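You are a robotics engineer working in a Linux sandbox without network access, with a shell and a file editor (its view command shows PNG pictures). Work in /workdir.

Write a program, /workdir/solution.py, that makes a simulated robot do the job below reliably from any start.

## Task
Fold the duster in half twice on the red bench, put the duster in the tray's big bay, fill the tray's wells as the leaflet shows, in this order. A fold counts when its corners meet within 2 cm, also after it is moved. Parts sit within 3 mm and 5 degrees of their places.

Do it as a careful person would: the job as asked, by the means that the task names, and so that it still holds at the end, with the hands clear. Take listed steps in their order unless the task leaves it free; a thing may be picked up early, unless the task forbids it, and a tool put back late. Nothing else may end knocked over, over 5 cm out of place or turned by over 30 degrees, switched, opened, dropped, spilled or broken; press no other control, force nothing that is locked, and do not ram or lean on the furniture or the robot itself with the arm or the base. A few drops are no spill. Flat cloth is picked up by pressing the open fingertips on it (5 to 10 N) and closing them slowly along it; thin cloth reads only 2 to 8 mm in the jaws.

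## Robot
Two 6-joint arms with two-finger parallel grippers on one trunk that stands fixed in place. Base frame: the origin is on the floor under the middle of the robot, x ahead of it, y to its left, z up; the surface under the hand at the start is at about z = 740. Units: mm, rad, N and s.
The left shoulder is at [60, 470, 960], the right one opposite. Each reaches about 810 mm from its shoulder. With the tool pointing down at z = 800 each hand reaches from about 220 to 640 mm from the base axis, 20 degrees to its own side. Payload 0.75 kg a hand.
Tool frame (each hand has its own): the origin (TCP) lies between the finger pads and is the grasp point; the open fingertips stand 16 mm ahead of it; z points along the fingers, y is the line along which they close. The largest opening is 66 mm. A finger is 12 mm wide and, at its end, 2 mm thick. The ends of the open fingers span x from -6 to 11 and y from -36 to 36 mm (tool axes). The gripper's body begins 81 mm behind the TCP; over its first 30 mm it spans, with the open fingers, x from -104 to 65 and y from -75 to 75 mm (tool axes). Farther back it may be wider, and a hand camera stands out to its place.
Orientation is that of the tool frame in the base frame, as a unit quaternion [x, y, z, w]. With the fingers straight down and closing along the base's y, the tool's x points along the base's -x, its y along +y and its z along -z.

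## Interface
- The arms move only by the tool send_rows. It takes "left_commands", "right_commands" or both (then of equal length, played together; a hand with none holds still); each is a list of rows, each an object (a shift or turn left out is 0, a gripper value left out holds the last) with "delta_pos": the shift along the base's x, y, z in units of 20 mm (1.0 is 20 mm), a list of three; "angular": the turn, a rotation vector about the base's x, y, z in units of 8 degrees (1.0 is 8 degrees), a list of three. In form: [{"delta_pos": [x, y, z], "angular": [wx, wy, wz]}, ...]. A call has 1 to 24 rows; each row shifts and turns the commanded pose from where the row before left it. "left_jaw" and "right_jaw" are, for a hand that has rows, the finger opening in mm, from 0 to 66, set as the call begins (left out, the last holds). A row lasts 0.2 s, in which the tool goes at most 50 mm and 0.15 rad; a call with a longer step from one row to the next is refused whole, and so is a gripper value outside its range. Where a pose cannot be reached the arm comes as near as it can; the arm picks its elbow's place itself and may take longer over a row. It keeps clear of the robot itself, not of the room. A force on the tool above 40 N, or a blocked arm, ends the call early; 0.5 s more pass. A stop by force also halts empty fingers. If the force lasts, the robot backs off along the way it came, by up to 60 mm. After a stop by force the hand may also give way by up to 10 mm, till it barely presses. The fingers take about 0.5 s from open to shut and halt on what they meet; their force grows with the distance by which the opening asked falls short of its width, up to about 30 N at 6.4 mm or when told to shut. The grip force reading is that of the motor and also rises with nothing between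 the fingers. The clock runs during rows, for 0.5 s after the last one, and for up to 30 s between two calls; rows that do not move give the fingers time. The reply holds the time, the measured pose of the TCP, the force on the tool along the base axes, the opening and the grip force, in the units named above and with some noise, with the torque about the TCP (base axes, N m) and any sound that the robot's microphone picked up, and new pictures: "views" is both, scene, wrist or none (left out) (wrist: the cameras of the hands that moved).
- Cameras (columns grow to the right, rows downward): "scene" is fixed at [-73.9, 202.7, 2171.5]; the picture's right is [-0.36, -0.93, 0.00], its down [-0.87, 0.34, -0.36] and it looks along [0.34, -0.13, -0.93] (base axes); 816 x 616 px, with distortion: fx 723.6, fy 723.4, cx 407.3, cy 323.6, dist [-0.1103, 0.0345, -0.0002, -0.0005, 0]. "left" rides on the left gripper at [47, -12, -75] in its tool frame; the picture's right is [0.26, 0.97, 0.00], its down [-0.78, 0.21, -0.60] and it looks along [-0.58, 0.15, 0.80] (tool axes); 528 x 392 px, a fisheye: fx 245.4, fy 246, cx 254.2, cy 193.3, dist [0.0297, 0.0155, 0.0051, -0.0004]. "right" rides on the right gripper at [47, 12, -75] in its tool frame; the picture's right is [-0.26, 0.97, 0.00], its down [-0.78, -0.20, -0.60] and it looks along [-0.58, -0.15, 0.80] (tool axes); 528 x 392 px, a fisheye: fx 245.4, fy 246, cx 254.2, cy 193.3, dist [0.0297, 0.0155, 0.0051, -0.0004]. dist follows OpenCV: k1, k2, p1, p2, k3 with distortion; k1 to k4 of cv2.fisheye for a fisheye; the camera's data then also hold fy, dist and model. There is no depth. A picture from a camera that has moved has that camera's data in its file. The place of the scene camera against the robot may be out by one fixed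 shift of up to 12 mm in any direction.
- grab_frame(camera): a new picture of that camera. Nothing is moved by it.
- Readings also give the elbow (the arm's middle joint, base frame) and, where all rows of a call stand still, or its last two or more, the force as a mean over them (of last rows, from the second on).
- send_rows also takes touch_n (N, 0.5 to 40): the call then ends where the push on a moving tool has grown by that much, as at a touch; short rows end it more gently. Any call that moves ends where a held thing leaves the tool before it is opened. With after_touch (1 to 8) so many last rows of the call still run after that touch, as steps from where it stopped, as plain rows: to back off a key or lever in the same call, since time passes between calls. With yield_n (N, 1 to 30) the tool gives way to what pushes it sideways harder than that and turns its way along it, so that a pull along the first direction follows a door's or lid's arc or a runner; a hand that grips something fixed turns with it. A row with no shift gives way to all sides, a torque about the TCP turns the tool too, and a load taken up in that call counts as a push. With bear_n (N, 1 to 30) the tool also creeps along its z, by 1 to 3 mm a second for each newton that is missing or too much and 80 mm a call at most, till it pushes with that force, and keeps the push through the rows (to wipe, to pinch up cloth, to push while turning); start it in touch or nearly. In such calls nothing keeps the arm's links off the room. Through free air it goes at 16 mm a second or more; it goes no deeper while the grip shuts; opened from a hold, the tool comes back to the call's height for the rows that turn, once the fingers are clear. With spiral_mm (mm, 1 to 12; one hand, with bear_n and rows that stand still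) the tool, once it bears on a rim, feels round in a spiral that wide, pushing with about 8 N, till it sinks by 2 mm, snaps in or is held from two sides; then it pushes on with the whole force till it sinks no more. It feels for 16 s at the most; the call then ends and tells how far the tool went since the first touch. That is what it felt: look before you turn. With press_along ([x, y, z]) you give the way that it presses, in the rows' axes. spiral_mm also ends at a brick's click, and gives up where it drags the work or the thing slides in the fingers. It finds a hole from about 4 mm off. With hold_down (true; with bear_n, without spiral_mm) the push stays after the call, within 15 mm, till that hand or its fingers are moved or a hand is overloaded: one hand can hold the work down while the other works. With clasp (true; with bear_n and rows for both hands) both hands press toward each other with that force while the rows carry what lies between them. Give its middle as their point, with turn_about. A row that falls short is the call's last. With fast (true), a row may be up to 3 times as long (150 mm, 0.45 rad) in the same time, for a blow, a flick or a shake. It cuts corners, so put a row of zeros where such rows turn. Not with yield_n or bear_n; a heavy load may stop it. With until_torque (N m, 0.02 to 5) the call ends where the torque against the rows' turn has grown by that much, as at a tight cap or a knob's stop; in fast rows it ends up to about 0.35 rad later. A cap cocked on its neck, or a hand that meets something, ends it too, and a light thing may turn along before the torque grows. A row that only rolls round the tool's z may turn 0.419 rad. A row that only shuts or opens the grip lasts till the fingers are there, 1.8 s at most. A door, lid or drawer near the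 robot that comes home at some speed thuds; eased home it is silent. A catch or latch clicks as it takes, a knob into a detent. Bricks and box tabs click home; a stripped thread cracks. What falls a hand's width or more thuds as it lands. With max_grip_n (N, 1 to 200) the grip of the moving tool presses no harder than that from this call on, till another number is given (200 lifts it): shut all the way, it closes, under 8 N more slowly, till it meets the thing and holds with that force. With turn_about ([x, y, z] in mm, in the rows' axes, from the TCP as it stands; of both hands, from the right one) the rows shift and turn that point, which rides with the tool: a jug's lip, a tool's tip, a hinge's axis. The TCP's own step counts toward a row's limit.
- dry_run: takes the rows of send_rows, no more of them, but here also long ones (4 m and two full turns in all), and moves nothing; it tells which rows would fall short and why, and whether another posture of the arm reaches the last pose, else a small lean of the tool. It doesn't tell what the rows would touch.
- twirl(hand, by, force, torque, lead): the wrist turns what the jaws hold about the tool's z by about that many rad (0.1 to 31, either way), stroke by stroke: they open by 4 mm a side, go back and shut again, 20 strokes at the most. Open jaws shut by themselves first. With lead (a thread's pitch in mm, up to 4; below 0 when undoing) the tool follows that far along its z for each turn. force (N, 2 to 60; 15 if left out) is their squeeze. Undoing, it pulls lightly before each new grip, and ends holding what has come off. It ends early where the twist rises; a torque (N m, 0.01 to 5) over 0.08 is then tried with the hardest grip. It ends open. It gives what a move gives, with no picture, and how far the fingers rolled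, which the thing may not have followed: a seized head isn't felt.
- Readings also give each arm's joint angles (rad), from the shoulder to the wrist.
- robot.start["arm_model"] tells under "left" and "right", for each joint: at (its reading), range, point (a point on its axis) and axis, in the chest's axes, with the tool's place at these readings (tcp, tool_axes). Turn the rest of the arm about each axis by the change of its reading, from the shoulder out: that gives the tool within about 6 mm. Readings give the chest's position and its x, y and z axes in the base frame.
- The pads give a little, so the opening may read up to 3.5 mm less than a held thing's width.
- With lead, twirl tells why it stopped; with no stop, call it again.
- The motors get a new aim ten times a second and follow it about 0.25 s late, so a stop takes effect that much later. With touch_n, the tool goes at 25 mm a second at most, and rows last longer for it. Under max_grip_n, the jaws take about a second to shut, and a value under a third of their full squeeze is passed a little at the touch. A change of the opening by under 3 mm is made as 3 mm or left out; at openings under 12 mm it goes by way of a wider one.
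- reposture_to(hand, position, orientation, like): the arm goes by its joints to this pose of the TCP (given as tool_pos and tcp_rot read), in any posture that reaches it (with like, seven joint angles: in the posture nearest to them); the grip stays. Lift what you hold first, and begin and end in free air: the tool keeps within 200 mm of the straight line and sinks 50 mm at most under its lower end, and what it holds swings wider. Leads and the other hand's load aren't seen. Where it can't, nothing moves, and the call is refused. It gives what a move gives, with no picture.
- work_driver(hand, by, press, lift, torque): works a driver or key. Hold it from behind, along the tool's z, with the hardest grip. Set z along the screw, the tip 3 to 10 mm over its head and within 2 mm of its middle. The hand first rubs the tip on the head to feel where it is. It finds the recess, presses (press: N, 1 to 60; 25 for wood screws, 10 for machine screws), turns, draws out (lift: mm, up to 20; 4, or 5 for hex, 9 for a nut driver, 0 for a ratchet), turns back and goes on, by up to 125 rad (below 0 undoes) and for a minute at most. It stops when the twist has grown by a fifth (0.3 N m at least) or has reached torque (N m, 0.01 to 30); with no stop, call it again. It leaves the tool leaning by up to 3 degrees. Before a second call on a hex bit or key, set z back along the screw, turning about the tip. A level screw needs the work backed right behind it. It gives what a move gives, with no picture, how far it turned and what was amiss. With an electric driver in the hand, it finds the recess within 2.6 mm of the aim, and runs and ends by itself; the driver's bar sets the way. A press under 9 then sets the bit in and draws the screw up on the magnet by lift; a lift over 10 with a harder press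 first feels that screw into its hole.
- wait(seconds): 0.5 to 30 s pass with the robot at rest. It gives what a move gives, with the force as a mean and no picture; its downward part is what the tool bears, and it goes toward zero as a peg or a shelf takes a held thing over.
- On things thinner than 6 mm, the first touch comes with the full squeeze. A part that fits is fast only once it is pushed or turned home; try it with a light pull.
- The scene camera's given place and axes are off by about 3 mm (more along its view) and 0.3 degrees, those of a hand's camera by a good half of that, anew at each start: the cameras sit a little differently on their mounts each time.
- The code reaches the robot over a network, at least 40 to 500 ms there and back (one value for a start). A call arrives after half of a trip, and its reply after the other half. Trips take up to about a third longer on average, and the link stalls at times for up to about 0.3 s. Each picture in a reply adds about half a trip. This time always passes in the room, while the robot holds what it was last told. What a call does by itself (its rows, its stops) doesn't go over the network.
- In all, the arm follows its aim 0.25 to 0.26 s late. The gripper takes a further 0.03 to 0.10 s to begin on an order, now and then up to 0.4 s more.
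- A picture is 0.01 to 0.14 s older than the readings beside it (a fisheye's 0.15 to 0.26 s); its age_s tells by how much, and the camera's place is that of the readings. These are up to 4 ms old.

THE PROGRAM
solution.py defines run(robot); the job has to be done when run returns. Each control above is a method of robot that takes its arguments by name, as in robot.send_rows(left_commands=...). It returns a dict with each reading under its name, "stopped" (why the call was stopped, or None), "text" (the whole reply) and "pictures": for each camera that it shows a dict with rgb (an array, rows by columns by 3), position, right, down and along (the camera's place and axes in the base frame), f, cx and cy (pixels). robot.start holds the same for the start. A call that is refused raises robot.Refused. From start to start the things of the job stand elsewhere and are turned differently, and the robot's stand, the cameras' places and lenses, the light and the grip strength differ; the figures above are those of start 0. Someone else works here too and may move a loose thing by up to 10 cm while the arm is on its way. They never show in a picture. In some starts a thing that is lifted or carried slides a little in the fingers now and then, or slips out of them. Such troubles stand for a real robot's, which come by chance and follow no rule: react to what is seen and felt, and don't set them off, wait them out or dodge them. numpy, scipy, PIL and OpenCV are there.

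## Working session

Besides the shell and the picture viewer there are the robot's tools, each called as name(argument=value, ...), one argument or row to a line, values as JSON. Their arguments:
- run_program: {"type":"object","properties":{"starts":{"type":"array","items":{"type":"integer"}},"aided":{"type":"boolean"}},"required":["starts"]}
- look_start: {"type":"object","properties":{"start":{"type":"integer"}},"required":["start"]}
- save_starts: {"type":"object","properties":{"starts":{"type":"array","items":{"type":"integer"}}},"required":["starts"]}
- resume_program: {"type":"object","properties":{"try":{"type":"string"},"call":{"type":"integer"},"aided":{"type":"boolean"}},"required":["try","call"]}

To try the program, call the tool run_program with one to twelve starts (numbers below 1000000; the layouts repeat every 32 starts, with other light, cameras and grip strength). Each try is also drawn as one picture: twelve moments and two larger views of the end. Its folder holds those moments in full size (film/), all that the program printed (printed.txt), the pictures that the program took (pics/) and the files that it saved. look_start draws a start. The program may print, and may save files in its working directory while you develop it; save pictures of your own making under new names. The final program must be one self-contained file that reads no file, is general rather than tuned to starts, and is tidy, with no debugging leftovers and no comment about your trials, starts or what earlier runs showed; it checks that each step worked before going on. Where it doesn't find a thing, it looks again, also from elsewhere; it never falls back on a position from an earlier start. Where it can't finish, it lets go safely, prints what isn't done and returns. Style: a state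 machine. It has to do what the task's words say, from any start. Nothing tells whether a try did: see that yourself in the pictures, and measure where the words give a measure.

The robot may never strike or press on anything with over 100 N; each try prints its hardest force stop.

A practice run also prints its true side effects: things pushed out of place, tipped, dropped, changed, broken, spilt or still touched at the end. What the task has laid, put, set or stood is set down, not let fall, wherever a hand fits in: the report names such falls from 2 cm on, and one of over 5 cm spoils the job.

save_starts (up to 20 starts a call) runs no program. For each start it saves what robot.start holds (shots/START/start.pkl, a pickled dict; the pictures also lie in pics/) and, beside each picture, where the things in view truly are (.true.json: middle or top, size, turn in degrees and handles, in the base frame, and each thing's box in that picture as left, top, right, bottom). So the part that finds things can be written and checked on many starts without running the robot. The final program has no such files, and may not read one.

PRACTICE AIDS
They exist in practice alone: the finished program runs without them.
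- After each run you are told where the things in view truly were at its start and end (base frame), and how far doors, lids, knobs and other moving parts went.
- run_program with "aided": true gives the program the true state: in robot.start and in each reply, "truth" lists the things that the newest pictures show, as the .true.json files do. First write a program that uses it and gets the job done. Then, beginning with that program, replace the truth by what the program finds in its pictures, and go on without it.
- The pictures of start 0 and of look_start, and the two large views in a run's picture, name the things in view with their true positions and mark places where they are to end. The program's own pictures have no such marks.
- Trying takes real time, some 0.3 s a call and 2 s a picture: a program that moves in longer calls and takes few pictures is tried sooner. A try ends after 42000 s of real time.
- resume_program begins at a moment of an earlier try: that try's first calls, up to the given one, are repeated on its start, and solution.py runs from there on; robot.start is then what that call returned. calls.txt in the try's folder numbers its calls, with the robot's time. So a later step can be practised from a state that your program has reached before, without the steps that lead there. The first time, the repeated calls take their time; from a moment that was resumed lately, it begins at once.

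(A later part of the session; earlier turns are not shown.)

```bash
cd /workdir/dev; cat src/00_head.py src/10_geom.py src/20_arm.py
```

```text
"""Pack the wood care kit: spread and fold the duster, stow it, then fill the tray's wells.

Lengths are in mm and angles in rad. Places are given in the base frame; each arm is
calibrated against the bench and the tray, so that its true pose is known.
"""
import collections
import copy
import itertools
from dataclasses import dataclass

import cv2
import numpy as np
from scipy import ndimage
from scipy.optimize import least_squares
from scipy.spatial.transform import Rotation

BENCH_Z = 740.0
BENCH_SIZE = (700.0, 1300.0)
TRAY_SIZE = (356.0, 232.0)
TRAY_RIM_Z = BENCH_Z + 32
TRAY_PLATE_Z = BENCH_Z + 24
TRAY_FLOOR_Z = BENCH_Z + 8
BIG_BAY = (63.0, 0.0, 214.0, 216.0)     # middle and size in the tray's frame
WELL_BAY = (-111.0, 0.0, 118.0, 216.0)

# The leaflet's plan in the order of its steps: middle and size of each part's well.
WELLS = {
    "beeswax tin": (-80.0, 0.0, 50.0),
    "soap bottle": (-80.0, -68.0, 38.0),
    "oil bottle": (-80.0, 68.0, 38.0),
    "cork rubber": (-145.0, -66.0, 32.0, 48.0),
    "cream filler stick": (-145.0, -6.0, 20.0, 20.0),
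    "red filler stick": (-145.0, 37.0, 20.0, 20.0),
    "black filler stick": (-145.0, 80.0, 20.0, 20.0),
}

HANDS = ("left", "right")
LEFT_SHOULDER = np.array([60.0, 470.0])
WRIST_REACH = 560.0     # how far from its shoulder, seen from above, a wrist works well
OPEN = 66.0
TIP = 16.0
UP = np.array([0.0, 0.0, 1.0])
DOWN = np.diag([-1.0, 1.0, -1.0])
DEG = np.pi / 180


class Trouble(Exception):
    """A step could not be carried out."""
# ---------------------------------------------------------------- geometry

def rot_z(a):
    c, s = np.cos(a), np.sin(a)
    return np.array([[c, -s, 0], [s, c, 0], [0, 0, 1]])


def rot_y(a):
    c, s = np.cos(a), np.sin(a)
    return np.array([[c, 0, s], [0, 1, 0], [-s, 0, c]])


def turn(vector):
    return cv2.Rodrigues(np.array(vector, float))[0]


def turn_of(matrix):
    return Rotation.from_matrix(matrix).as_rotvec()


def norm(v):
    return np.linalg.norm(v, axis=-1)


def unit(v):
    v = np.asarray(v, float)
    return v / np.maximum(norm(v), 1e-9)[..., None]


def wrap(angle, period=2 * np.pi):
    return (angle + period / 2) % period - period / 2


def heading(v):
    return np.arctan2(v[1], v[0])


def along(angle):
    return np.array([np.cos(angle), np.sin(angle), 0.0])


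def at_height(p, z):
    return np.array([p[0], p[1], z], float)


def attitude(yaw, tilt=(0.0, 0.0, 0.0)):
    """Tool axes: pointing down, the camera facing along yaw, then tipped by a level turn."""
    return turn(tilt) @ rot_z(yaw) @ DOWN


def leaning(direction, angle):
    """The level turn that swings downward fingers toward a heading."""
    return along(direction - np.pi / 2) * angle


def tilt_of(axes):
    z = axes[:, 2]
    return leaning(heading(z), np.arccos(np.clip(-z[2], -1, 1)))


def yaw_of(axes):
    return heading(-(turn(-tilt_of(axes)) @ axes)[:, 0])


def to_world(place, points):
    """Points of a level frame at place = (x, y, yaw) in the base frame."""
    return np.asarray(points, float) @ rot_z(place[2]).T + at_height(place, 0)


def to_local(place, points):
    return (np.asarray(points, float) - at_height(place, 0)) @ rot_z(place[2])


def segment_distance(points, a, b):
    share = np.clip((points - a) @ (b - a) / max((b - a) @ (b - a), 1e-9), 0, 1)
    return norm(points - a - np.multiply.outer(share, b - a))


class View:
    """A picture with its camera's place and lens."""

    def __init__(self, picture):
        self.rgb = np.ascontiguousarray(picture["rgb"])
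        self.position = np.array(picture["position"], float)
        u, _, v = np.linalg.svd(np.array([picture[k] for k in ("right", "down", "along")]).T)
        self.axes = u @ v
        self.focal = np.array([picture["f"], picture.get("fy", picture["f"])], float)
        self.centre = np.array([picture["cx"], picture["cy"]], float)
        self.dist = np.array(picture.get("dist", np.zeros(5)), float)
        self.fisheye = picture.get("model") == "fisheye"
        self.clear = np.ones(self.rgb.shape[:2], np.uint8)
        self.maps = {}
        self.reading = None
        self.tool = None

    def placed(self, position, axes):
        other = copy.copy(self)
        other.position, other.axes = position, axes
        return other

    def nudged(self, change):
        return self.placed(self.position + change[:3], turn(change[3:] * DEG) @ self.axes)

    def project(self, points):
        q = (np.asarray(points, float) - self.position) @ self.axes
        if self.fisheye:
            r = np.hypot(q[..., 0], q[..., 1]) + 1e-9
            t = np.arctan2(r, q[..., 2])
            scale = t * np.polyval([*self.dist[::-1], 1], np.minimum(t * t, 3)) / r
            return q[..., :2] * scale[..., None] * self.focal + self.centre
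        depth = np.maximum(q[..., 2], 1)
        x, y = q[..., 0] / depth, q[..., 1] / depth
        k1, k2, p1, p2, k3 = self.dist
        r2 = np.minimum(x * x + y * y, 1.5)
        gain = 1 + r2 * (k1 + r2 * (k2 + r2 * k3)) + np.clip(2 * (p1 * y + p2 * x), -.1, .1)
        return np.stack([x * gain + p2 * r2, y * gain + p1 * r2], -1) * self.focal + self.centre

    def rays(self, pixels):
        pixels = np.asarray(pixels, float)
        lens = np.array([[self.focal[0], 0, self.centre[0]],
                         [0, self.focal[1], self.centre[1]], [0, 0, 1]])
        undistort = cv2.fisheye.undistortPoints if self.fisheye else cv2.undistortPoints
        flat = undistort(pixels.reshape(-1, 1, 2).copy(), lens, self.dist).reshape(-1, 2)
        rays = unit(np.c_[flat, np.ones(len(flat))]) @ self.axes.T
        return rays.reshape(pixels.shape[:-1] + (3,))

    def hit(self, pixels, z):
        rays = self.rays(pixels)
        reach = (z - self.position[2]) / np.minimum(rays[..., 2], -1e-3)
        return self.position + rays * reach[..., None]

    def sample(self, image, points, mode=cv2.INTER_LINEAR):
        return sample(image, self.project(points), mode)

    def sees(self, points):
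        return self.sample(self.clear, points, cv2.INTER_NEAREST) > 0


def sample(image, pixels, mode=cv2.INTER_LINEAR):
    """Values of an image at an array of pixels; zero outside it."""
    grid = np.clip(pixels, -99, 9999).astype(np.float32)
    values = cv2.remap(image, grid.reshape(-1, grid.shape[-2], 2), None, mode)
    return values.reshape(grid.shape[:-1] + image.shape[2:])
# ---------------------------------------------------------------- arms

UPPER_ARM = np.array([60.0, 0.0, 300.0])
FOREARM = 300.0
HAND_LENGTH = 199.7
JOINT_FRICTION = np.array([2.2, 14.0, 6.5, 1.0, 3.0, 3.0]) * 1e-3   # as lag behind the aim
JOINT_SOFTNESS = np.array([0, 3.27, 0.87, 3.33, 5.73, 0]) * 1e-6      # per N mm
HAND_WEIGHT, ELBOW_WEIGHT = 15.0, 3.67


class Arm:
    """Kinematics of one arm, its readings, and the error between read and true poses.

    The error holds six joint offsets, a shift and turn of the shoulder, and a shift and
    turn of the camera on its mount (mm and degrees).
    """

    def __init__(self, name, start):
        model = start["arm_model"][name]
        self.name = name
        self.side = 1 if name == "left" else -1
        self.shoulder = np.round(start["chest position"]) + model["point"][1]
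        self.signs = np.array([-self.side, 1, 1, -self.side, 1, -self.side])
        self.low, self.high = np.delete(model["range"], 2, axis=0).T
        self.error = np.zeros(18)
        self.lag = np.zeros(6)
        self.held = None
        self.read(start)
        self.resync()
        view = View(start["pictures"][name])
        p, axes = self.read_pose
        self.mount = (view.position - p) @ axes, axes.T @ view.axes

    def read(self, reply):
        self.read_pose = (np.array(reply[self.name + "_tool_pos"], float),
                          Rotation.from_quat(reply[self.name + "_tcp_rot"]).as_matrix())
        self.joints = np.delete(reply[self.name + "_joint angles"], 2) * self.signs
        self.gap = reply[self.name + "_finger_gap"]
        self.force = np.array(reply.get(self.name + "_mean force", reply[self.name + "_ft_force"]))
        self.p, self.axes = self.true_pose(*self.read_pose, self.joints)

    def resync(self):
        """Take the pose that the arm has come to rest in as the one it aims at."""
        self.p, self.axes = self.true_pose(*self.read_pose, self.joints)
        self.aim = self.p, self.axes
        self.aim_joints = self.solve(*self.read_pose)
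        self.command = self.offset(*self.read_pose, self.aim_joints,
                                   self.sag(self.aim_joints) + self.lag)

    def chain(self, q):
        """Elbow, wrist, TCP and the axes of the forearm's end and of the tool."""
        axes = rot_z(q[0]) @ rot_y(q[1])
        elbow = self.shoulder + axes @ UPPER_ARM
        fore = axes @ rot_y(q[2]) @ rot_z(q[3])
        wrist = elbow + fore[:, 2] * FOREARM
        tool = fore @ rot_y(q[4]) @ rot_z(q[5])
        return elbow, wrist, wrist + tool[:, 2] * HAND_LENGTH, fore, tool

    def solve(self, p, axes):
        """Joint angles for a read pose; the elbow is straight where it is too far."""
        wrist = p - axes[:, 2] * HAND_LENGTH - self.shoulder
        upper, crook = norm(UPPER_ARM), np.arctan2(UPPER_ARM[0], UPPER_ARM[2])
        cosine = (wrist @ wrist - upper ** 2 - FOREARM ** 2) / (2 * upper * FOREARM)
        bend = np.arccos(np.clip(cosine, -1, 1))
        lift = (np.arctan2(norm(wrist[:2]), wrist[2])
                - np.arctan2(FOREARM * np.sin(bend), upper + FOREARM * np.cos(bend)))
        rest = (rot_z(heading(wrist)) @ rot_y(lift + bend)).T @ axes
        return np.array([heading(wrist), lift - crook, bend + crook, heading(rest[:, 2]),
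                         np.arccos(np.clip(rest[2, 2], -1, 1)), np.arctan2(rest[2, 1], -rest[2, 0])])

    def slack(self, p, axes):
        """The least angle by which a true pose keeps the joints off their ends, and the
        elbow and the wrist from standing straight."""
        q = self.as_read(p, axes)[2]
        return min(*(q - self.low - 0.05), *(self.high - q - 0.05), (q[2] - 0.42) / 2,
                   q[4] - 0.2, 1.45 - abs(q[3]))

    def stretch(self, p, axes):
        return norm(p - axes[:, 2] * HAND_LENGTH - self.shoulder)

    def reaches(self, p, axes):
        return self.slack(p, axes) > 0.02

    def offset(self, p, axes, q, change):
        before, after = self.chain(q), self.chain(q + change)
        return p + after[2] - before[2], after[4] @ before[4].T @ axes

    def give(self, q, lever):
        """How far the joints yield to one newton that pushes the hand up, lever mm from the wrist."""
        elbow, wrist, _, fore, tool = self.chain(q)
        out, hand = along(q[0]), tool[:, 2] * lever
        moment = np.cross(hand, -UP) @ fore
        return -JOINT_SOFTNESS * [0, out @ (wrist + hand - self.shoulder), out @ (wrist + hand - elbow),
                                  moment[2], moment[1], 0]

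    def sag(self, q):
        """How far the joints' aims must lead for the arm to hang at q."""
        lead = self.give(q, 100) * HAND_WEIGHT
        lead[1] -= JOINT_SOFTNESS[1] * ELBOW_WEIGHT * along(q[0]) @ (self.chain(q)[0] - self.shoulder)
        return lead

    def true_pose(self, p, axes, q, error=None):
        error = self.error if error is None else error
        p, axes = self.offset(p, axes, q, error[:6] * DEG)
        base = turn(error[9:12] * DEG)
        return self.shoulder + error[6:9] + base @ (p - self.shoulder), base @ axes

    def as_read(self, p, axes):
        """The readings (place, axes, joints) at which the tool truly has this pose."""
        read_p, read_axes = p, axes
        for _ in range(3):
            got_p, got_axes = self.true_pose(read_p, read_axes, self.solve(read_p, read_axes))
            read_p, read_axes = read_p + p - got_p, read_axes @ got_axes.T @ axes
        read_axes = turn(turn_of(read_axes))
        return read_p, read_axes, self.solve(read_p, read_axes)

    def locate(self, view, error=None):
        """The view of this hand's camera from where it truly was."""
        error = self.error if error is None else error
        p, axes = self.true_pose(*view.reading, error)
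        view = view.placed(p + axes @ (self.mount[0] + error[12:15]),
                           axes @ turn(error[15:] * DEG) @ self.mount[1])
        view.tool = p, axes
        return view

    def view(self, picture):
        view = View(picture)
        axes = view.axes @ self.mount[1].T
        view.reading = view.position - axes @ self.mount[0], axes, self.joints
        view.clear = finger_free(view.placed(*self.mount), self.gap)
        return self.locate(view)

    def bearing(self, p):
        return heading(p - self.shoulder)

    def eased(self, p, yaw, tilt=(0.0, 0.0, 0.0), most=60 * DEG, tip=0.0):
        """The pose with the point tip mm ahead of the TCP at p, leaning outward as little as
        it must beyond the given tilt; None where it is out of reach."""
        for lean in np.arange(0, most + 1e-6, 2.5 * DEG):
            axes = attitude(yaw, tilt + leaning(self.bearing(p), lean))
            if self.reaches(p - axes[:, 2] * tip, axes):
                return p - axes[:, 2] * tip, axes
        return None

    def gazing(self, p, target, below=22 * DEG):
        """A pose at p whose camera has the target this far off the fingers' direction."""
        sight = np.asarray(target, float) - p
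        slope = np.arctan2(norm(sight[:2]) + 47, 75 - sight[2])
        poses = (self.eased(np.array(p, float), heading(sight),
                            leaning(heading(sight), (slope - below) * share))
                 for share in (1, 0.8, 0.6, 0.4, 0))
        return next(filter(None, poses), None)

    @property
    def rest(self):
        return np.array([270.0, self.side * 490.0, 1010.0]), attitude(0)

    def spell(self, p, axes):
        """A pose as seven numbers that can be blended without passing the wrist's end."""
        bearing = self.bearing(p)
        return np.r_[p, bearing + wrap(yaw_of(axes) - bearing), tilt_of(axes)]

    def way(self, start, end, count):
        """Poses from start to end: straight, or by the joints where that would flip the wrist."""
        marks = np.linspace(self.spell(*start), self.spell(*end), count + 1)[1:]
        poses = [(mark[:3], attitude(mark[3], mark[4:])) for mark in marks]
        least = min(self.slack(*start), self.slack(*end), 0) - 0.06
        if all(self.slack(*pose) > least for pose in poses[::2]):
            return poses
        dbg("by joints", self.name, start[0], end[0])
        joints = np.linspace(self.as_read(*start)[2], self.as_read(*end)[2], count + 1)[1:]
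        return [self.true_pose(*self.chain(q)[2::2], q) for q in joints]

    def row_to(self, p, axes):
        """The row that brings the tool to a true pose, allowing for sag and friction."""
        read_p, read_axes, q = self.as_read(p, axes)
        self.lag = np.clip(self.lag + 12 * (q - self.aim_joints), -JOINT_FRICTION, JOINT_FRICTION)
        command = self.offset(read_p, read_axes, q, self.sag(q) + self.lag)
        row = np.r_[command[0] - self.command[0], turn_of(command[1] @ self.command[1].T)]
        self.aim, self.aim_joints, self.command = (p, axes), q, command
        return row


class Rig:
    """Moves the arms between true poses and takes pictures."""

    def __init__(self, robot):
        self.robot = robot
        self.left, self.right = (Arm(name, robot.start) for name in HANDS)
        self.arms = self.left, self.right
        self.scene_error = np.zeros(6)
        self.halt = None

    def other(self, arm):
        return self.left if arm is self.right else self.right

    def take(self, reply):
        for arm in self.arms:
            arm.read(reply)
        short = [key for key in reply if "out of reach" in key]
        self.halt = reply["stopped"] or (short[0] if short else None)

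    def send(self, rows, jaws=None, **options):
        """Play rows (arm -> array) in as many calls as it takes; False if they were cut short."""
        for arm, gap in (jaws or {}).items():
            options[arm.name + "_jaw"] = float(np.clip(gap, 0, OPEN))
        count = len(next(iter(rows.values())))
        for part in np.array_split(np.arange(count), -(-count // 24)):
            for arm, table in rows.items():
                options[arm.name + "_commands"] = [
                    {"delta_pos": (row[:3] / 20).tolist(), "angular": (row[3:] / (8 * DEG)).tolist()}
                    for row in np.asarray(table, float)[part]]
            self.take(self.robot.send_rows(**options))
            if self.halt:
                for arm in rows:
                    arm.resync()
                return False
        return True

    def move(self, routes, speed=180.0, jaws=None, free=True, rest=1, **options):
        """Lead arms through their waypoints (arm -> list of true poses), keeping in step.

        After a free move the arm is taken to be where it was aimed, so that the next move
        makes up for what it missed. Without free, a miss stays on as a push.
        """
        rows = {arm: [] for arm in routes}
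        for leg in zip(*routes.values()):
            spans = [arm.spell(*pose) - arm.spell(*arm.aim) for arm, pose in zip(routes, leg)]
            count = int(np.ceil(max(max(norm(s[:3]) / (0.2 * speed), norm(s[3:]) / 0.125, 0.5)
                                    for s in spans)))
            for poses in zip(*[arm.way(arm.aim, pose, count) for arm, pose in zip(routes, leg)]):
                row = {arm: arm.row_to(*pose) for arm, pose in zip(routes, poses)}
                pieces = 1 + int(max(max(norm(r[:3]) / 49, norm(r[3:]) / 0.148) for r in row.values()))
                for arm in routes:
                    rows[arm] += [row[arm] / pieces] * pieces
        done = self.send({arm: table + [np.zeros(6)] * rest for arm, table in rows.items()},
                         jaws, **options)
        if free:
            for arm in routes:
                arm.resync()
        return done

    def settle(self, poses, within=1.5, tries=3):
        """Correct arms in free air (arm -> true pose) till they are there."""
        for _ in range(tries):
            off = {arm: [pose] for arm, pose in poses.items()
                   if norm(arm.p - pose[0]) > within
                   or norm(turn_of(pose[1] @ arm.axes.T)) > within * 0.7 * DEG}
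            if not off:
                return
            self.move(off)

    def grip(self, jaws, rows=3, **options):
        return self.send({arm: np.zeros((rows, 6)) for arm in jaws}, jaws, **options)

    def look(self, arm):
        return arm.view(self.robot.grab_frame(camera=arm.name)["pictures"][arm.name])

    def scene_view(self, picture):
        view = View(picture).nudged(self.scene_error)
        view.clear = arm_free(view, {arm: arm.joints for arm in self.arms})
        return view

    def overview(self):
        return self.scene_view(self.robot.grab_frame(camera="scene")["pictures"]["scene"])
```

```bash
cd /workdir/dev; cat src/43_pinch.py src/45_fold.py
```

```text
# ---------------------------------------------------------------- holding the duster

CORNER_GAP = 44.0       # openings that gather a corner, an edge and the twice folded duster
EDGE_GAP = 34.0
PACKET_GAP = 50.0
SCOOP_GAP = 42.0        # the opening that scoops up an edge, and how much of it is over the cloth
SCOOP_BITE = 32.0
HEM_MARGIN = 36.0       # how far from its corners an edge is held, and how much of it is gathered
HEM_BITE = 33.0
CORNER_DEPTH = 0.45     # how far inside a corner the fingertips meet, as a share of the opening
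EMPTY_GAP = 0.6         # shut jaws read less with nothing between them
PRESS_N = 8.5           # as read, with the joints' friction
HANDS_APART = 18.0


def tip_of(arm):
    return arm.p + arm.axes[:, 2] * TIP


def press(rig, poses):
    """Press fingertips on the bench in these poses (arm -> pose), keeping the jaws level."""
    def aim(arm, force):
        q = arm.as_read(*poses[arm])[2]
        p, axes = arm.offset(*poses[arm], q, -arm.give(q, HAND_LENGTH + TIP) * force)
        return p, turn(along(yaw_of(axes)) * rolls[arm]) @ axes

    forces, rolls = dict.fromkeys(poses, 7.0), dict.fromkeys(poses, 0.0)
    for _ in range(5):
        rig.move({arm: [aim(arm, force)] for arm, force in forces.items()}, speed=50, free=False, rest=2)
        dbg("   press", [(a.name[0], round(a.force[2]), round(a.axes[2, 1] / DEG, 1), round(tip_of(a)[2], 1)) for a in forces])
        askew = {arm: arm.axes[2, 1] - poses[arm][1][2, 1] for arm in forces}
        forces = {arm: force + 3 * (arm.force[2] < PRESS_N) for arm, force in forces.items()
                  if arm.force[2] < PRESS_N or abs(askew[arm]) > 0.45 * DEG}
        for arm in forces:
            rolls[arm] -= 0.8 * askew[arm]
        if not forces:
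            return


def pinch_poses(arm, site, point, ridge, gap, price=lambda yaw, pitch: 0.0):
    """(cost, pose) of the poses whose open fingertips both touch the bench at a point, the best
    first: upright, and shutting across the heading ridge."""
    found, point = [], at_height(point, BENCH_Z + 1)
    point[2] += site.floor(point) - BENCH_Z
    for yaw, pitch in itertools.product(ridge + np.arange(0, 360, 12) * DEG,
                                        np.arange(-28, 50, 7) * DEG):
        cost = 2 * wrap(yaw - ridge, np.pi) ** 2 + 0.5 * abs(pitch) + price(yaw, pitch)
        pose = pitched(point, yaw, pitch, TIP)
        if cost < 6 and room(pose, gap, site.blocks()) > 5 and arm.reaches(*pose):
            found.append((cost + 8 * max(0, 0.12 - arm.slack(*pose)), pose))
    return sorted(found, key=lambda choice: choice[0])


def check_holding(arms):
    for arm in arms:
        if arm.gap < EMPTY_GAP:
            raise Trouble(f"the {arm.name} hand does not hold the duster")


def hover(rig, site, poses):
    """Bring open hands over their poses; gives the duster's outline as each of them sees it."""
    travel(rig, {arm: aloft(arm, shifted(pose, UP * 12 - pose[1][:, 2] * 38), 0)
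                 for arm, pose in poses.items()}, jaws=dict.fromkeys(poses, OPEN))
    outlines = {arm: Outline([rig.look(arm)], site, site.floor(p) + CLOTH_Z - BENCH_Z)
                for arm, (p, _) in poses.items()}
    for arm, (p, axes) in poses.items():
        if not outlines[arm].covers(p + axes[:, 2] * TIP + BALL * 14).any():
            raise Trouble("the duster is not where it was")
    return outlines


def pinch(rig, poses, gap, rise=20.0):
    """Press the fingertips on the cloth, shut them along it and raise it a little."""
    rig.move({arm: [shifted(pose, UP * 18)] for arm, pose in poses.items()},
             jaws=dict.fromkeys(poses, gap))
    press(rig, poses)
    dbg("   pressed", [(a.name[0], round(yaw_of(a.axes) / DEG), round(norm(tilt_of(a.axes)) / DEG), a.p - p[0], a.force.round(), rig.look(a) and "") for a, p in poses.items()])
    rig.grip(dict.fromkeys(poses, 0), rows=6, max_grip_n=40)
    rig.move({arm: [shifted(pose, UP * rise)] for arm, pose in poses.items()}, speed=60)
    dbg("   pinched", [arm.gap for arm in poses], [tip_of(arm) for arm in poses])


def corner_poses(arm, site, corner, gap, backward=1.5):
    """The pinch_poses at a corner, with a price on those whose camera faces off the duster."""
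    return pinch_poses(arm, site, corner.point + corner.inward * gap * CORNER_DEPTH,
                       heading(corner.inward), gap,
                       lambda yaw, pitch: backward * (along(yaw) @ corner.inward < 0.2))


def pinch_corner(rig, site, arm, corner, gap, backward=1.5):
    """Pinch a corner, keeping off the other hand. Gives the hand's heading less that of the
    corner's diagonal."""
    other = rig.other(arm)
    pose = next((pose for _, pose in corner_poses(arm, site, corner, gap, backward)
                 if all(apart({arm: shifted(pose, UP * rise), other: other.aim}, OPEN) > HANDS_APART
                        for rise in (0, 50, 100))), None)
    if pose is None:
        raise Trouble(f"the {arm.name} hand can't get at the duster's corner")
    seen = hover(rig, site, {arm: pose})[arm].corner_near(corner.point, corner.inward, 30) or corner
    dbg("   close look", arm.name, seen.point - corner.point, round(seen.angle / DEG))
    pinch(rig, {arm: shifted(pose, at_height(seen.point - corner.point, 0))}, gap)
    check_holding([arm])
    return wrap(yaw_of(pose[1]) - heading(seen.inward))


@dataclass
class Edge:
    """A place on the duster's outline."""
    point: np.ndarray
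    inward: np.ndarray

    def poses(self, arm, site, inset, price):
        return pinch_poses(arm, site, self.point + self.inward * inset, heading(self.inward),
                           EDGE_GAP, price)


def facing(direction, weight, best_pitch=0.0):
    """A price on the poses whose camera faces otherwise."""
    return lambda yaw, pitch: weight * abs(wrap(yaw - heading(direction))) + abs(pitch - best_pitch)


def best_pair(choices):
    """The cost and the poses of the best two choices (arm -> pinch_poses) that leave each other room."""
    pairs = itertools.product(*(own[:12] for own in choices.values()))
    for pair in sorted(pairs, key=lambda pair: sum(cost ** 2 for cost, _ in pair)):
        poses = {arm: pose for arm, (_, pose) in zip(choices, pair)}
        if apart(poses, OPEN) > 10:
            return sum(cost for cost, _ in pair), poses
    return np.inf, None


def plan_edges(site, edges, inset, weight):
    """The best_pair for pinching two edges (arm -> Edge) that face each other."""
    return best_pair({arm: edge.poses(arm, site, inset, facing(edge.inward, weight))
                      for arm, edge in edges.items()})


def find_edges(rig, site, edges, poses):
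    """The poses, shifted as far as a close look shows their edges to be off."""
    if not poses:
        raise Trouble("the hands can't get at the duster's edges")
    found = {}
    for arm, outline in hover(rig, site, poses).items():
        seen = outline.crossing(edges[arm].point, edges[arm].inward, 25)
        if seen is None:
            raise Trouble("the duster's edge is not where it should be")
        dbg("   edge", arm.name, seen - edges[arm].point)
        found[arm] = shifted(poses[arm], seen - edges[arm].point)
    return found


def release(rig, arms):
    rig.grip(dict.fromkeys(arms, 22), rows=4)
    rig.move({arm: [aloft(arm, shifted(arm.aim, UP * 25 - arm.aim[1][:, 2] * 35), 0)] for arm in arms},
             speed=80, rest=2)


def wipe_off(rig, arms, stroke):
    """Let go of an edge with a stroke that flattens what the jaws had gathered."""
    rig.grip(dict.fromkeys(arms, 18), rows=4)
    rig.move({arm: [shifted(arm.aim, stroke), aloft(arm, shifted(arm.aim, stroke + UP * 50), 0)] for arm in arms},
             speed=50)
    dbg("   wiped", [rig.look(arm) and "" for arm in arms])


class Hold:
    """Both hands holding the duster along a line.

    The span is that line's length, and the yaws are the hands' headings when it runs along y.
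    """

    def __init__(self, rig, site, span=None, yaws=None):
        self.rig, self.site = rig, site
        self.span = span or norm(self.line()) + 3
        self.yaws = yaws or {arm: yaw_of(arm.axes) - self.swing() for arm in rig.arms}
        self.last = {arm: arm.aim for arm in rig.arms}

    def line(self):
        return tip_of(self.rig.left) - tip_of(self.rig.right)

    def middle(self):
        return tip_of(self.rig.right) + self.line() / 2

    def swing(self):
        return wrap(heading(self.line()) - np.pi / 2)

    def at(self, x, y, height, swing=0.0, slack=0.0):
        """The next poses, with the line's middle this high over the bench."""
        half = along(swing + np.pi / 2) * (self.span - slack) / 2
        self.last = pair_poses({arm: np.array([x, y, BENCH_Z + height]) + half * arm.side for arm in self.yaws},
                               {arm: yaw + swing for arm, yaw in self.yaws.items()},
                               self.last, self.site.blocks() if height < 80 else self.site.fixtures())
        return self.last

    def go(self, *steps, speed=100.0, rest=1):
        done = self.rig.move({arm: [step[arm] for step in steps] for arm in self.rig.arms},
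                             speed, rest=rest)
        dbg("   go", [(a.gap, tip_of(a).round(), round(yaw_of(a.axes)/DEG), round(norm(tilt_of(a.axes))/DEG)) for a in self.rig.arms])
        check_holding(self.rig.arms)
        if not done:
            raise Trouble(f"the duster could not be moved: {self.rig.halt}")

    def lift(self, length, x, y):
        """Raise the line till this length hangs from it, turning it to run along y."""
        start, swing = self.middle() - UP * BENCH_Z, self.swing()
        end = np.array([x, y, length + 30])
        slack = max(self.span - norm(self.line()), 0)
        stages = [(0.35, 0.35, 0), (0.8, 0.75, 0)] + [
            (1, 1, turned) for turned in np.linspace(0, 1, 2 + int(abs(swing) / 0.35))[1:]]
        self.go(*(self.at(*(start + (end - start) * [share, share, rise]), swing * (1 - turned),
                          slack * (1 - turned)) for share, rise, turned in stages), speed=120)

    def draw_on(self, length, y, *route):
        """Let this length hang in front of the bench, then draw it on over the edge, which
        smooths it, by a route of (x, height)."""
        before = self.site.front - 24
        self.go(self.at(before, y, length + 30), rest=3)
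        self.go(*(self.at(x, y, height) for x, height in ((before, 75 + length / 2), *route)), speed=80)


def put_down_duster(rig, site):
    """Lay the duster on the bench, however the hands have it."""
    holding = [arm for arm in rig.arms if EMPTY_GAP <= arm.gap < 12]
    for arm in rig.arms:
        if arm not in holding and norm(arm.p - arm.rest[0]) > 30:
            rig.grip({arm: arm.gap + 14})
            rig.move({arm: [aloft(arm, shifted(arm.aim, -arm.aim[1][:, 2] * 20))]}, speed=90)
            travel(rig, {arm: arm.rest}, jaws={arm: OPEN})
    if not holding:
        return
    if max(tip_of(arm)[2] for arm in holding) > BENCH_Z + 60:
        x, spread = max(site.front, 270), 110 * (len(holding) - 1)
        rig.move({arm: [arm.eased(np.array([x + ahead, site.lane / 2 + arm.side * spread, BENCH_Z + height]),
                                  -arm.side * np.pi / 4, tip=TIP)
                        for ahead, height in ((70, 380), (100, 200), (250, 25))] for arm in holding},
                 speed=110)
    rig.grip(dict.fromkeys(holding, 30), rows=4)
    travel(rig, {arm: arm.rest for arm in holding})
# ---------------------------------------------------------------- spreading the duster

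def lay_flat(hold):
    front, length = hold.site.front, DUSTER - 24
    hold.lift(DUSTER, max(front + 60, 360), hold.site.lane)
    hold.draw_on(length + 15, hold.site.lane, (front + 90, 150), (front + length - 30, 90),
                 (front + length + 30, 12))
    release(hold.rig, hold.rig.arms)


def take_side(rig, site, outline, attempt):
    """Pinch one ply at both ends of a straight side; None if the duster has none within reach."""
    plans = []
    for fault, left, right in outline.sides(DUSTER - 9, 25)[:4]:
        across = np.cross(unit(left.point - right.point), UP)
        if outline.area < 0.62 * DUSTER ** 2 and across[0] < 0:
            continue
        left, right = sorted((left.point, right.point), key=lambda point: -point[1])
        edges = {arm: Edge(point + across * 30, unit(right - left) * arm.side)
                 for arm, point in zip(rig.arms, (left, right))}
        cost, poses = plan_edges(site, edges, 20, 0.5)
        plans.append((cost + fault - 2 * abs(across[0]) - across[0] * (-1) ** attempt, edges, poses))
    cost, edges, poses = min(plans, key=lambda plan: plan[0], default=(np.inf, None, None))
    if not poses:
        return None
    dbg("take side", len(plans), cost, [edge.point for edge in edges.values()])
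    poses = find_edges(rig, site, edges, poses)
    pinch(rig, poses, EDGE_GAP)
    check_holding(poses)
    hold = Hold(rig, site)
    hold.span -= sum(EDGE_GAP / 2 * abs(arm.axes[:, 1] @ edge.inward) for arm, edge in edges.items())
    return hold


def edge_spots(outline):
    """Places just inside the outline, a hand's width from a corner: (fault, point, inward)."""
    spots = []
    for corner, sign in itertools.product(outline.corners(), (1, -1)):
        run = outline.stretch(corner.index + sign * 75 - 15, corner.index + sign * 75 + 15)
        point, way = run.mean(0), unit(run[-1] - run[0])
        inward = np.cross(UP, way) * (1 if outline.covers(point + np.cross(UP, way) * 8)[0] else -1)
        bend = abs(unit(point - corner.point) @ inward) + (75 - norm(point - corner.point)) / 30
        spots.append((bend + abs(corner.angle - 85 * DEG), point + inward * 12, inward))
    return spots


def pinch_nearest_corner(rig, site, arm, middle):
    """Have a hand pinch the corner of the duster that lies nearest to the robot."""
    travel(rig, {arm: arm.gazing(middle + [-10, arm.side * 150, 210], middle, below=5 * DEG)},
           jaws={arm: OPEN})
    outline = Outline([rig.look(arm), rig.overview()], site)
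    short = max(site.front + 45, 300) - outline.points[:, 0].min()
    if short > 0:
        holder = rig.other(arm)
        pose = holder.eased(tip_of(holder) + np.array([0.6, 0, 0.9]) * (short + 15), yaw_of(holder.axes),
                            most=80 * DEG, tip=TIP)
        rig.move({holder: [pose or holder.aim]}, speed=80, rest=2)
        dbg("drawn further", short, pose is not None)
        outline = Outline([rig.look(arm), rig.overview()], site)
    keep("outline", outline)
    corner = min(filter(outline.is_free, outline.corners(150 * DEG)),
                 key=lambda corner: corner.point[0], default=None)
    if corner is None:
        raise Trouble("the duster trails no corner")
    dbg("nearest corner", corner.point, corner.angle / DEG)
    return pinch_corner(rig, site, arm, corner, CORNER_GAP)


def pinch_heap(rig, site, outline, attempt):
    """Pinch a heaped duster beside one of its corners; a tight bundle, whose sides are creases,
    at the corner that it has trailed. Gives the arm that did it."""
    spots = sorted(edge_spots(outline), key=lambda spot: spot[0] + (spot[1][1] - site.lane) / 400)
    spots = spots[attempt % 3:] + spots + [(0, outline.middle, along(0))]
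    if outline.box()[1] < 0.8 * DUSTER and attempt % 4:
        spots = [(0, corner.point + corner.inward * 18, corner.inward)
                 for corner in sorted(outline.corners(), key=lambda corner: corner.point @ [3, -1, 0])] + spots
    for _, point, inward in spots:
        for arm in sorted(rig.arms, key=lambda arm: arm.side * (site.lane + 40 - point[1])):
            for _, pose in pinch_poses(arm, site, point, heading(inward), 40):
                dbg("first grip", arm.name, point)
                hover(rig, site, {arm: pose})
                pinch(rig, {arm: pose}, 40)
                check_holding([arm])
                return arm
    raise Trouble("the duster lies out of reach")


def shake_out(rig, site, outline, attempt):
    """Take a heaped duster by two neighbouring corners.

    Hung from a point beside one corner, it trails the opposite corner. Stretched between these
    two it falls in a lopsided fold that bares a third corner, next to the second.
    """
    front, y = site.front, site.lane
    first = pinch_heap(rig, site, outline, attempt)
    second, yaw, start = rig.other(first), yaw_of(first.axes), (outline.middle + tip_of(first)) / 2
    lane = first.side * 30 + y * 0.7
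    route = [first.eased(np.array([x, y, BENCH_Z + height]), yaw, most=80 * DEG, tip=TIP) for x, y, height in (
        (min(start[0], 480), start[1], 240), (front + 60, lane, 420), (front - 50, lane, 420),
        (front - 25, lane, 230), (front + 120, lane, 170),
        (max(front, 270) + 315, lane + first.side * 40, 140))]
    if not all(route) or not rig.move({first: route}, speed=110):
        raise Trouble("the duster could not be lifted")
    check_holding([first])
    twists = {second: pinch_nearest_corner(rig, site, second, np.array([front + 130, lane, CLOTH_Z]))}
    hold = Hold(rig, site, min(norm(tip_of(first) - tip_of(second)) + 25, 350),
                {first: yaw, second: -second.side * np.pi / 2})
    hold.lift(245, max(front + 60, 360), y + 15)
    hold.draw_on(245, y + 15, (front + 90, 80), (max(front + 50, 330) + 203, 50))
    release(rig, [first])
    twists[first] = pinch_nearest_corner(rig, site, first, np.array([front + 110, y, CLOTH_Z]))
    yaws = {arm: twists[arm] - arm.side * np.pi / 4 for arm in rig.arms}
    gathered = sum(CORNER_GAP * (CORNER_DEPTH / np.sqrt(2) + abs(np.cos(yaw)) / 2) for yaw in yaws.values())
    dbg("spans", DUSTER - 10 - gathered, norm(hold.line()))
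    return Hold(rig, site, min(DUSTER - 10 - gathered, norm(hold.line()) + 15), yaws)


# ---------------------------------------------------------------- folding the duster

def take_hem(rig, site, corners):
    """Pinch the spread duster's near edge beside its two corners."""
    _, way, ahead = edge_axes(corners)
    edges = {arm: Edge(corner.point - way * arm.side * HEM_MARGIN, ahead) for arm, corner in corners.items()}
    _, poses = best_pair({arm: edge.poses(arm, site, HEM_BITE - EDGE_GAP / 2, facing(-way * arm.side, 10))
                          for arm, edge in edges.items()})
    pinch(rig, find_edges(rig, site, edges, poses), EDGE_GAP)
    check_holding(rig.arms)
    return Hold(rig, site, DUSTER - 2 * HEM_MARGIN - 3)


def fold_once(rig, site, corners):
    """Hang the duster by its near edge, draw its lower half onto the bench, lay the held edge on
    the trailing one and wipe it flat."""
    hold, length, (x, y) = take_hem(rig, site, corners), DUSTER - HEM_BITE, site.strip
    hold.lift(length, site.front + 60, site.lane)
    hold.draw_on(length, y, (site.front + 90, 150), (x + length - 40, 100))
    hold.go(*(hold.at(x + ahead, y, height) for ahead, height in ((165, 112), (105, 98), (65, 55))),
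            speed=80, rest=2)
    ends = {arm: CloseLook(rig.look(arm), site, np.array([x, y + arm.side * DUSTER / 2, CLOTH_Z]),
                           np.array([along(0), along(-arm.side * np.pi / 2)])) for arm in rig.arms}
    keep("truth", "over")
    middle, way, ahead = edge_axes(ends)
    if not are_sharp(ends) or abs(2 * norm(ends[rig.left].point - middle) - DUSTER) > 12:
        lay_flat(hold)
        raise Trouble("the duster's trailing edge did not lie flat")
    for short, height in ((4, 20), (0, 8)):
        hold.go(hold.at(*(middle + ahead * (HEM_BITE + short))[:2], height, heading(ahead)), speed=60, rest=2)
    dbg("   down", [rig.look(arm) and "" for arm in rig.arms])
    keep("truth", "down")
    wipe_off(rig, rig.arms, -ahead * 42)


def scoop(rig, site, arm, edge):
    """Take all plies at an edge: one finger pins them while the other pushes them up against it."""
    ahead = np.cross(edge.inward, UP)
    choices = pinch_poses(arm, site, edge.point + edge.inward * (SCOOP_BITE - SCOOP_GAP / 2),
                          heading(ahead), SCOOP_GAP, facing(ahead, 3, 21 * DEG))
    p, axes = find_edges(rig, site, {arm: edge}, choices and {arm: choices[0][1]})[arm]
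    pose = p + UP, turn(leaning(heading(edge.inward), 2.5 * DEG)) @ axes
    rig.move({arm: [shifted(pose, UP * 18)]}, jaws={arm: SCOOP_GAP})
    press(rig, {arm: pose})
    dbg("   scoop", arm.p - pose[0], arm.force, round(yaw_of(axes) / DEG), round(norm(tilt_of(axes)) / DEG), rig.look(arm) and "")
    for gap, lead in zip(np.linspace(SCOOP_GAP, 0, 4)[1:], (4, 0, 0)):
        rig.move({arm: [shifted(arm.aim, edge.inward * (SCOOP_GAP / 6 + lead))]}, jaws={arm: gap},
                 free=False, max_grip_n=40)
    rig.grip({arm: 0}, rows=4)


def fold_again(rig, site, corners):
    """Fold the once folded duster: the left hand carries its right end over to its left end and
    wipes it flat, while the right hand watches that no ply stays behind."""
    arm, watcher = rig.arms
    _, way, ahead = edge_axes(corners)
    edge = Edge(corners[watcher].point + ahead * 65, way)
    start, end = edge.point + way * SCOOP_BITE, corners[arm].point + ahead * 65 - way * (SCOOP_BITE + 4)
    arc = [arm.eased(start + (end - start) * share + UP * (9 + 96 * np.sin(share * np.pi) ** 0.8), heading(ahead),
                     leaning(heading(ahead), 18 * DEG) + leaning(heading(way), 10 * DEG * share), tip=TIP)
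           for share in np.linspace(0, 1, 11)]
    lookout = watcher.gazing(edge.point - way * 210 + UP * 160, edge.point)
    if not all(arc) or not lookout:
        raise Trouble("the folded duster lies out of reach")
    travel(rig, {watcher: lookout})
    scoop(rig, site, arm, edge)
    rig.move({arm: arc[1:6]}, speed=70, rest=2)
    whole = Outline([rig.look(watcher)], site).shows_bench(
        corners[watcher].point + (way + ahead) * 30 + BALL * 14).mean() > 0.7
    dbg("   carried", arm.gap, whole)
    keep("truth", "carried")
    rig.move({arm: arc[6:] if whole else arc[4::-1]}, speed=70)
    dbg("   down", tip_of(arm) - end, rig.look(arm) and "")
    check_holding([arm])
    keep("truth", "down")
    wipe_off(rig, [arm], way * (42 if whole else -20))
    if not whole:
        raise Trouble("a ply of the duster stayed behind")


def draw_near(rig, site, corner):
    """Have the left hand draw the folded duster by its closed corner into the right hand's reach."""
    arm = rig.left
    pinch_corner(rig, site, arm, corner, PACKET_GAP, backward=0)
    rig.move({arm: [arm.eased(at_height(tip_of(arm) + [10, -110, 0], BENCH_Z + 14), yaw_of(arm.axes), tip=TIP)]},
             speed=60)
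    release(rig, [arm])


def stow(rig, site, corner):
    """Draw the folded duster over the tray's rim into the big bay, by its closed corner."""
    arm, way = rig.right, along(site.tray[2] - np.pi / 4)
    yaw = heading(-way) + pinch_corner(rig, site, arm, corner, PACKET_GAP, backward=0)
    end = site.on_tray(*BIG_BAY[:2], TRAY_FLOOR_Z) + way * 94
    route = [arm.eased(end - way * back + UP * height, yaw, tip=TIP)
             for back, height in ((280, 55), (200, 62), (120, 62), (50, 45), (0, 14))
             if back < max((end - tip_of(arm)) @ way, 60)]
    if not all(route) or not rig.move({arm: route}, speed=60):
        raise Trouble("the duster could not be drawn into the tray")
    check_holding([arm])
    release(rig, [arm])
```

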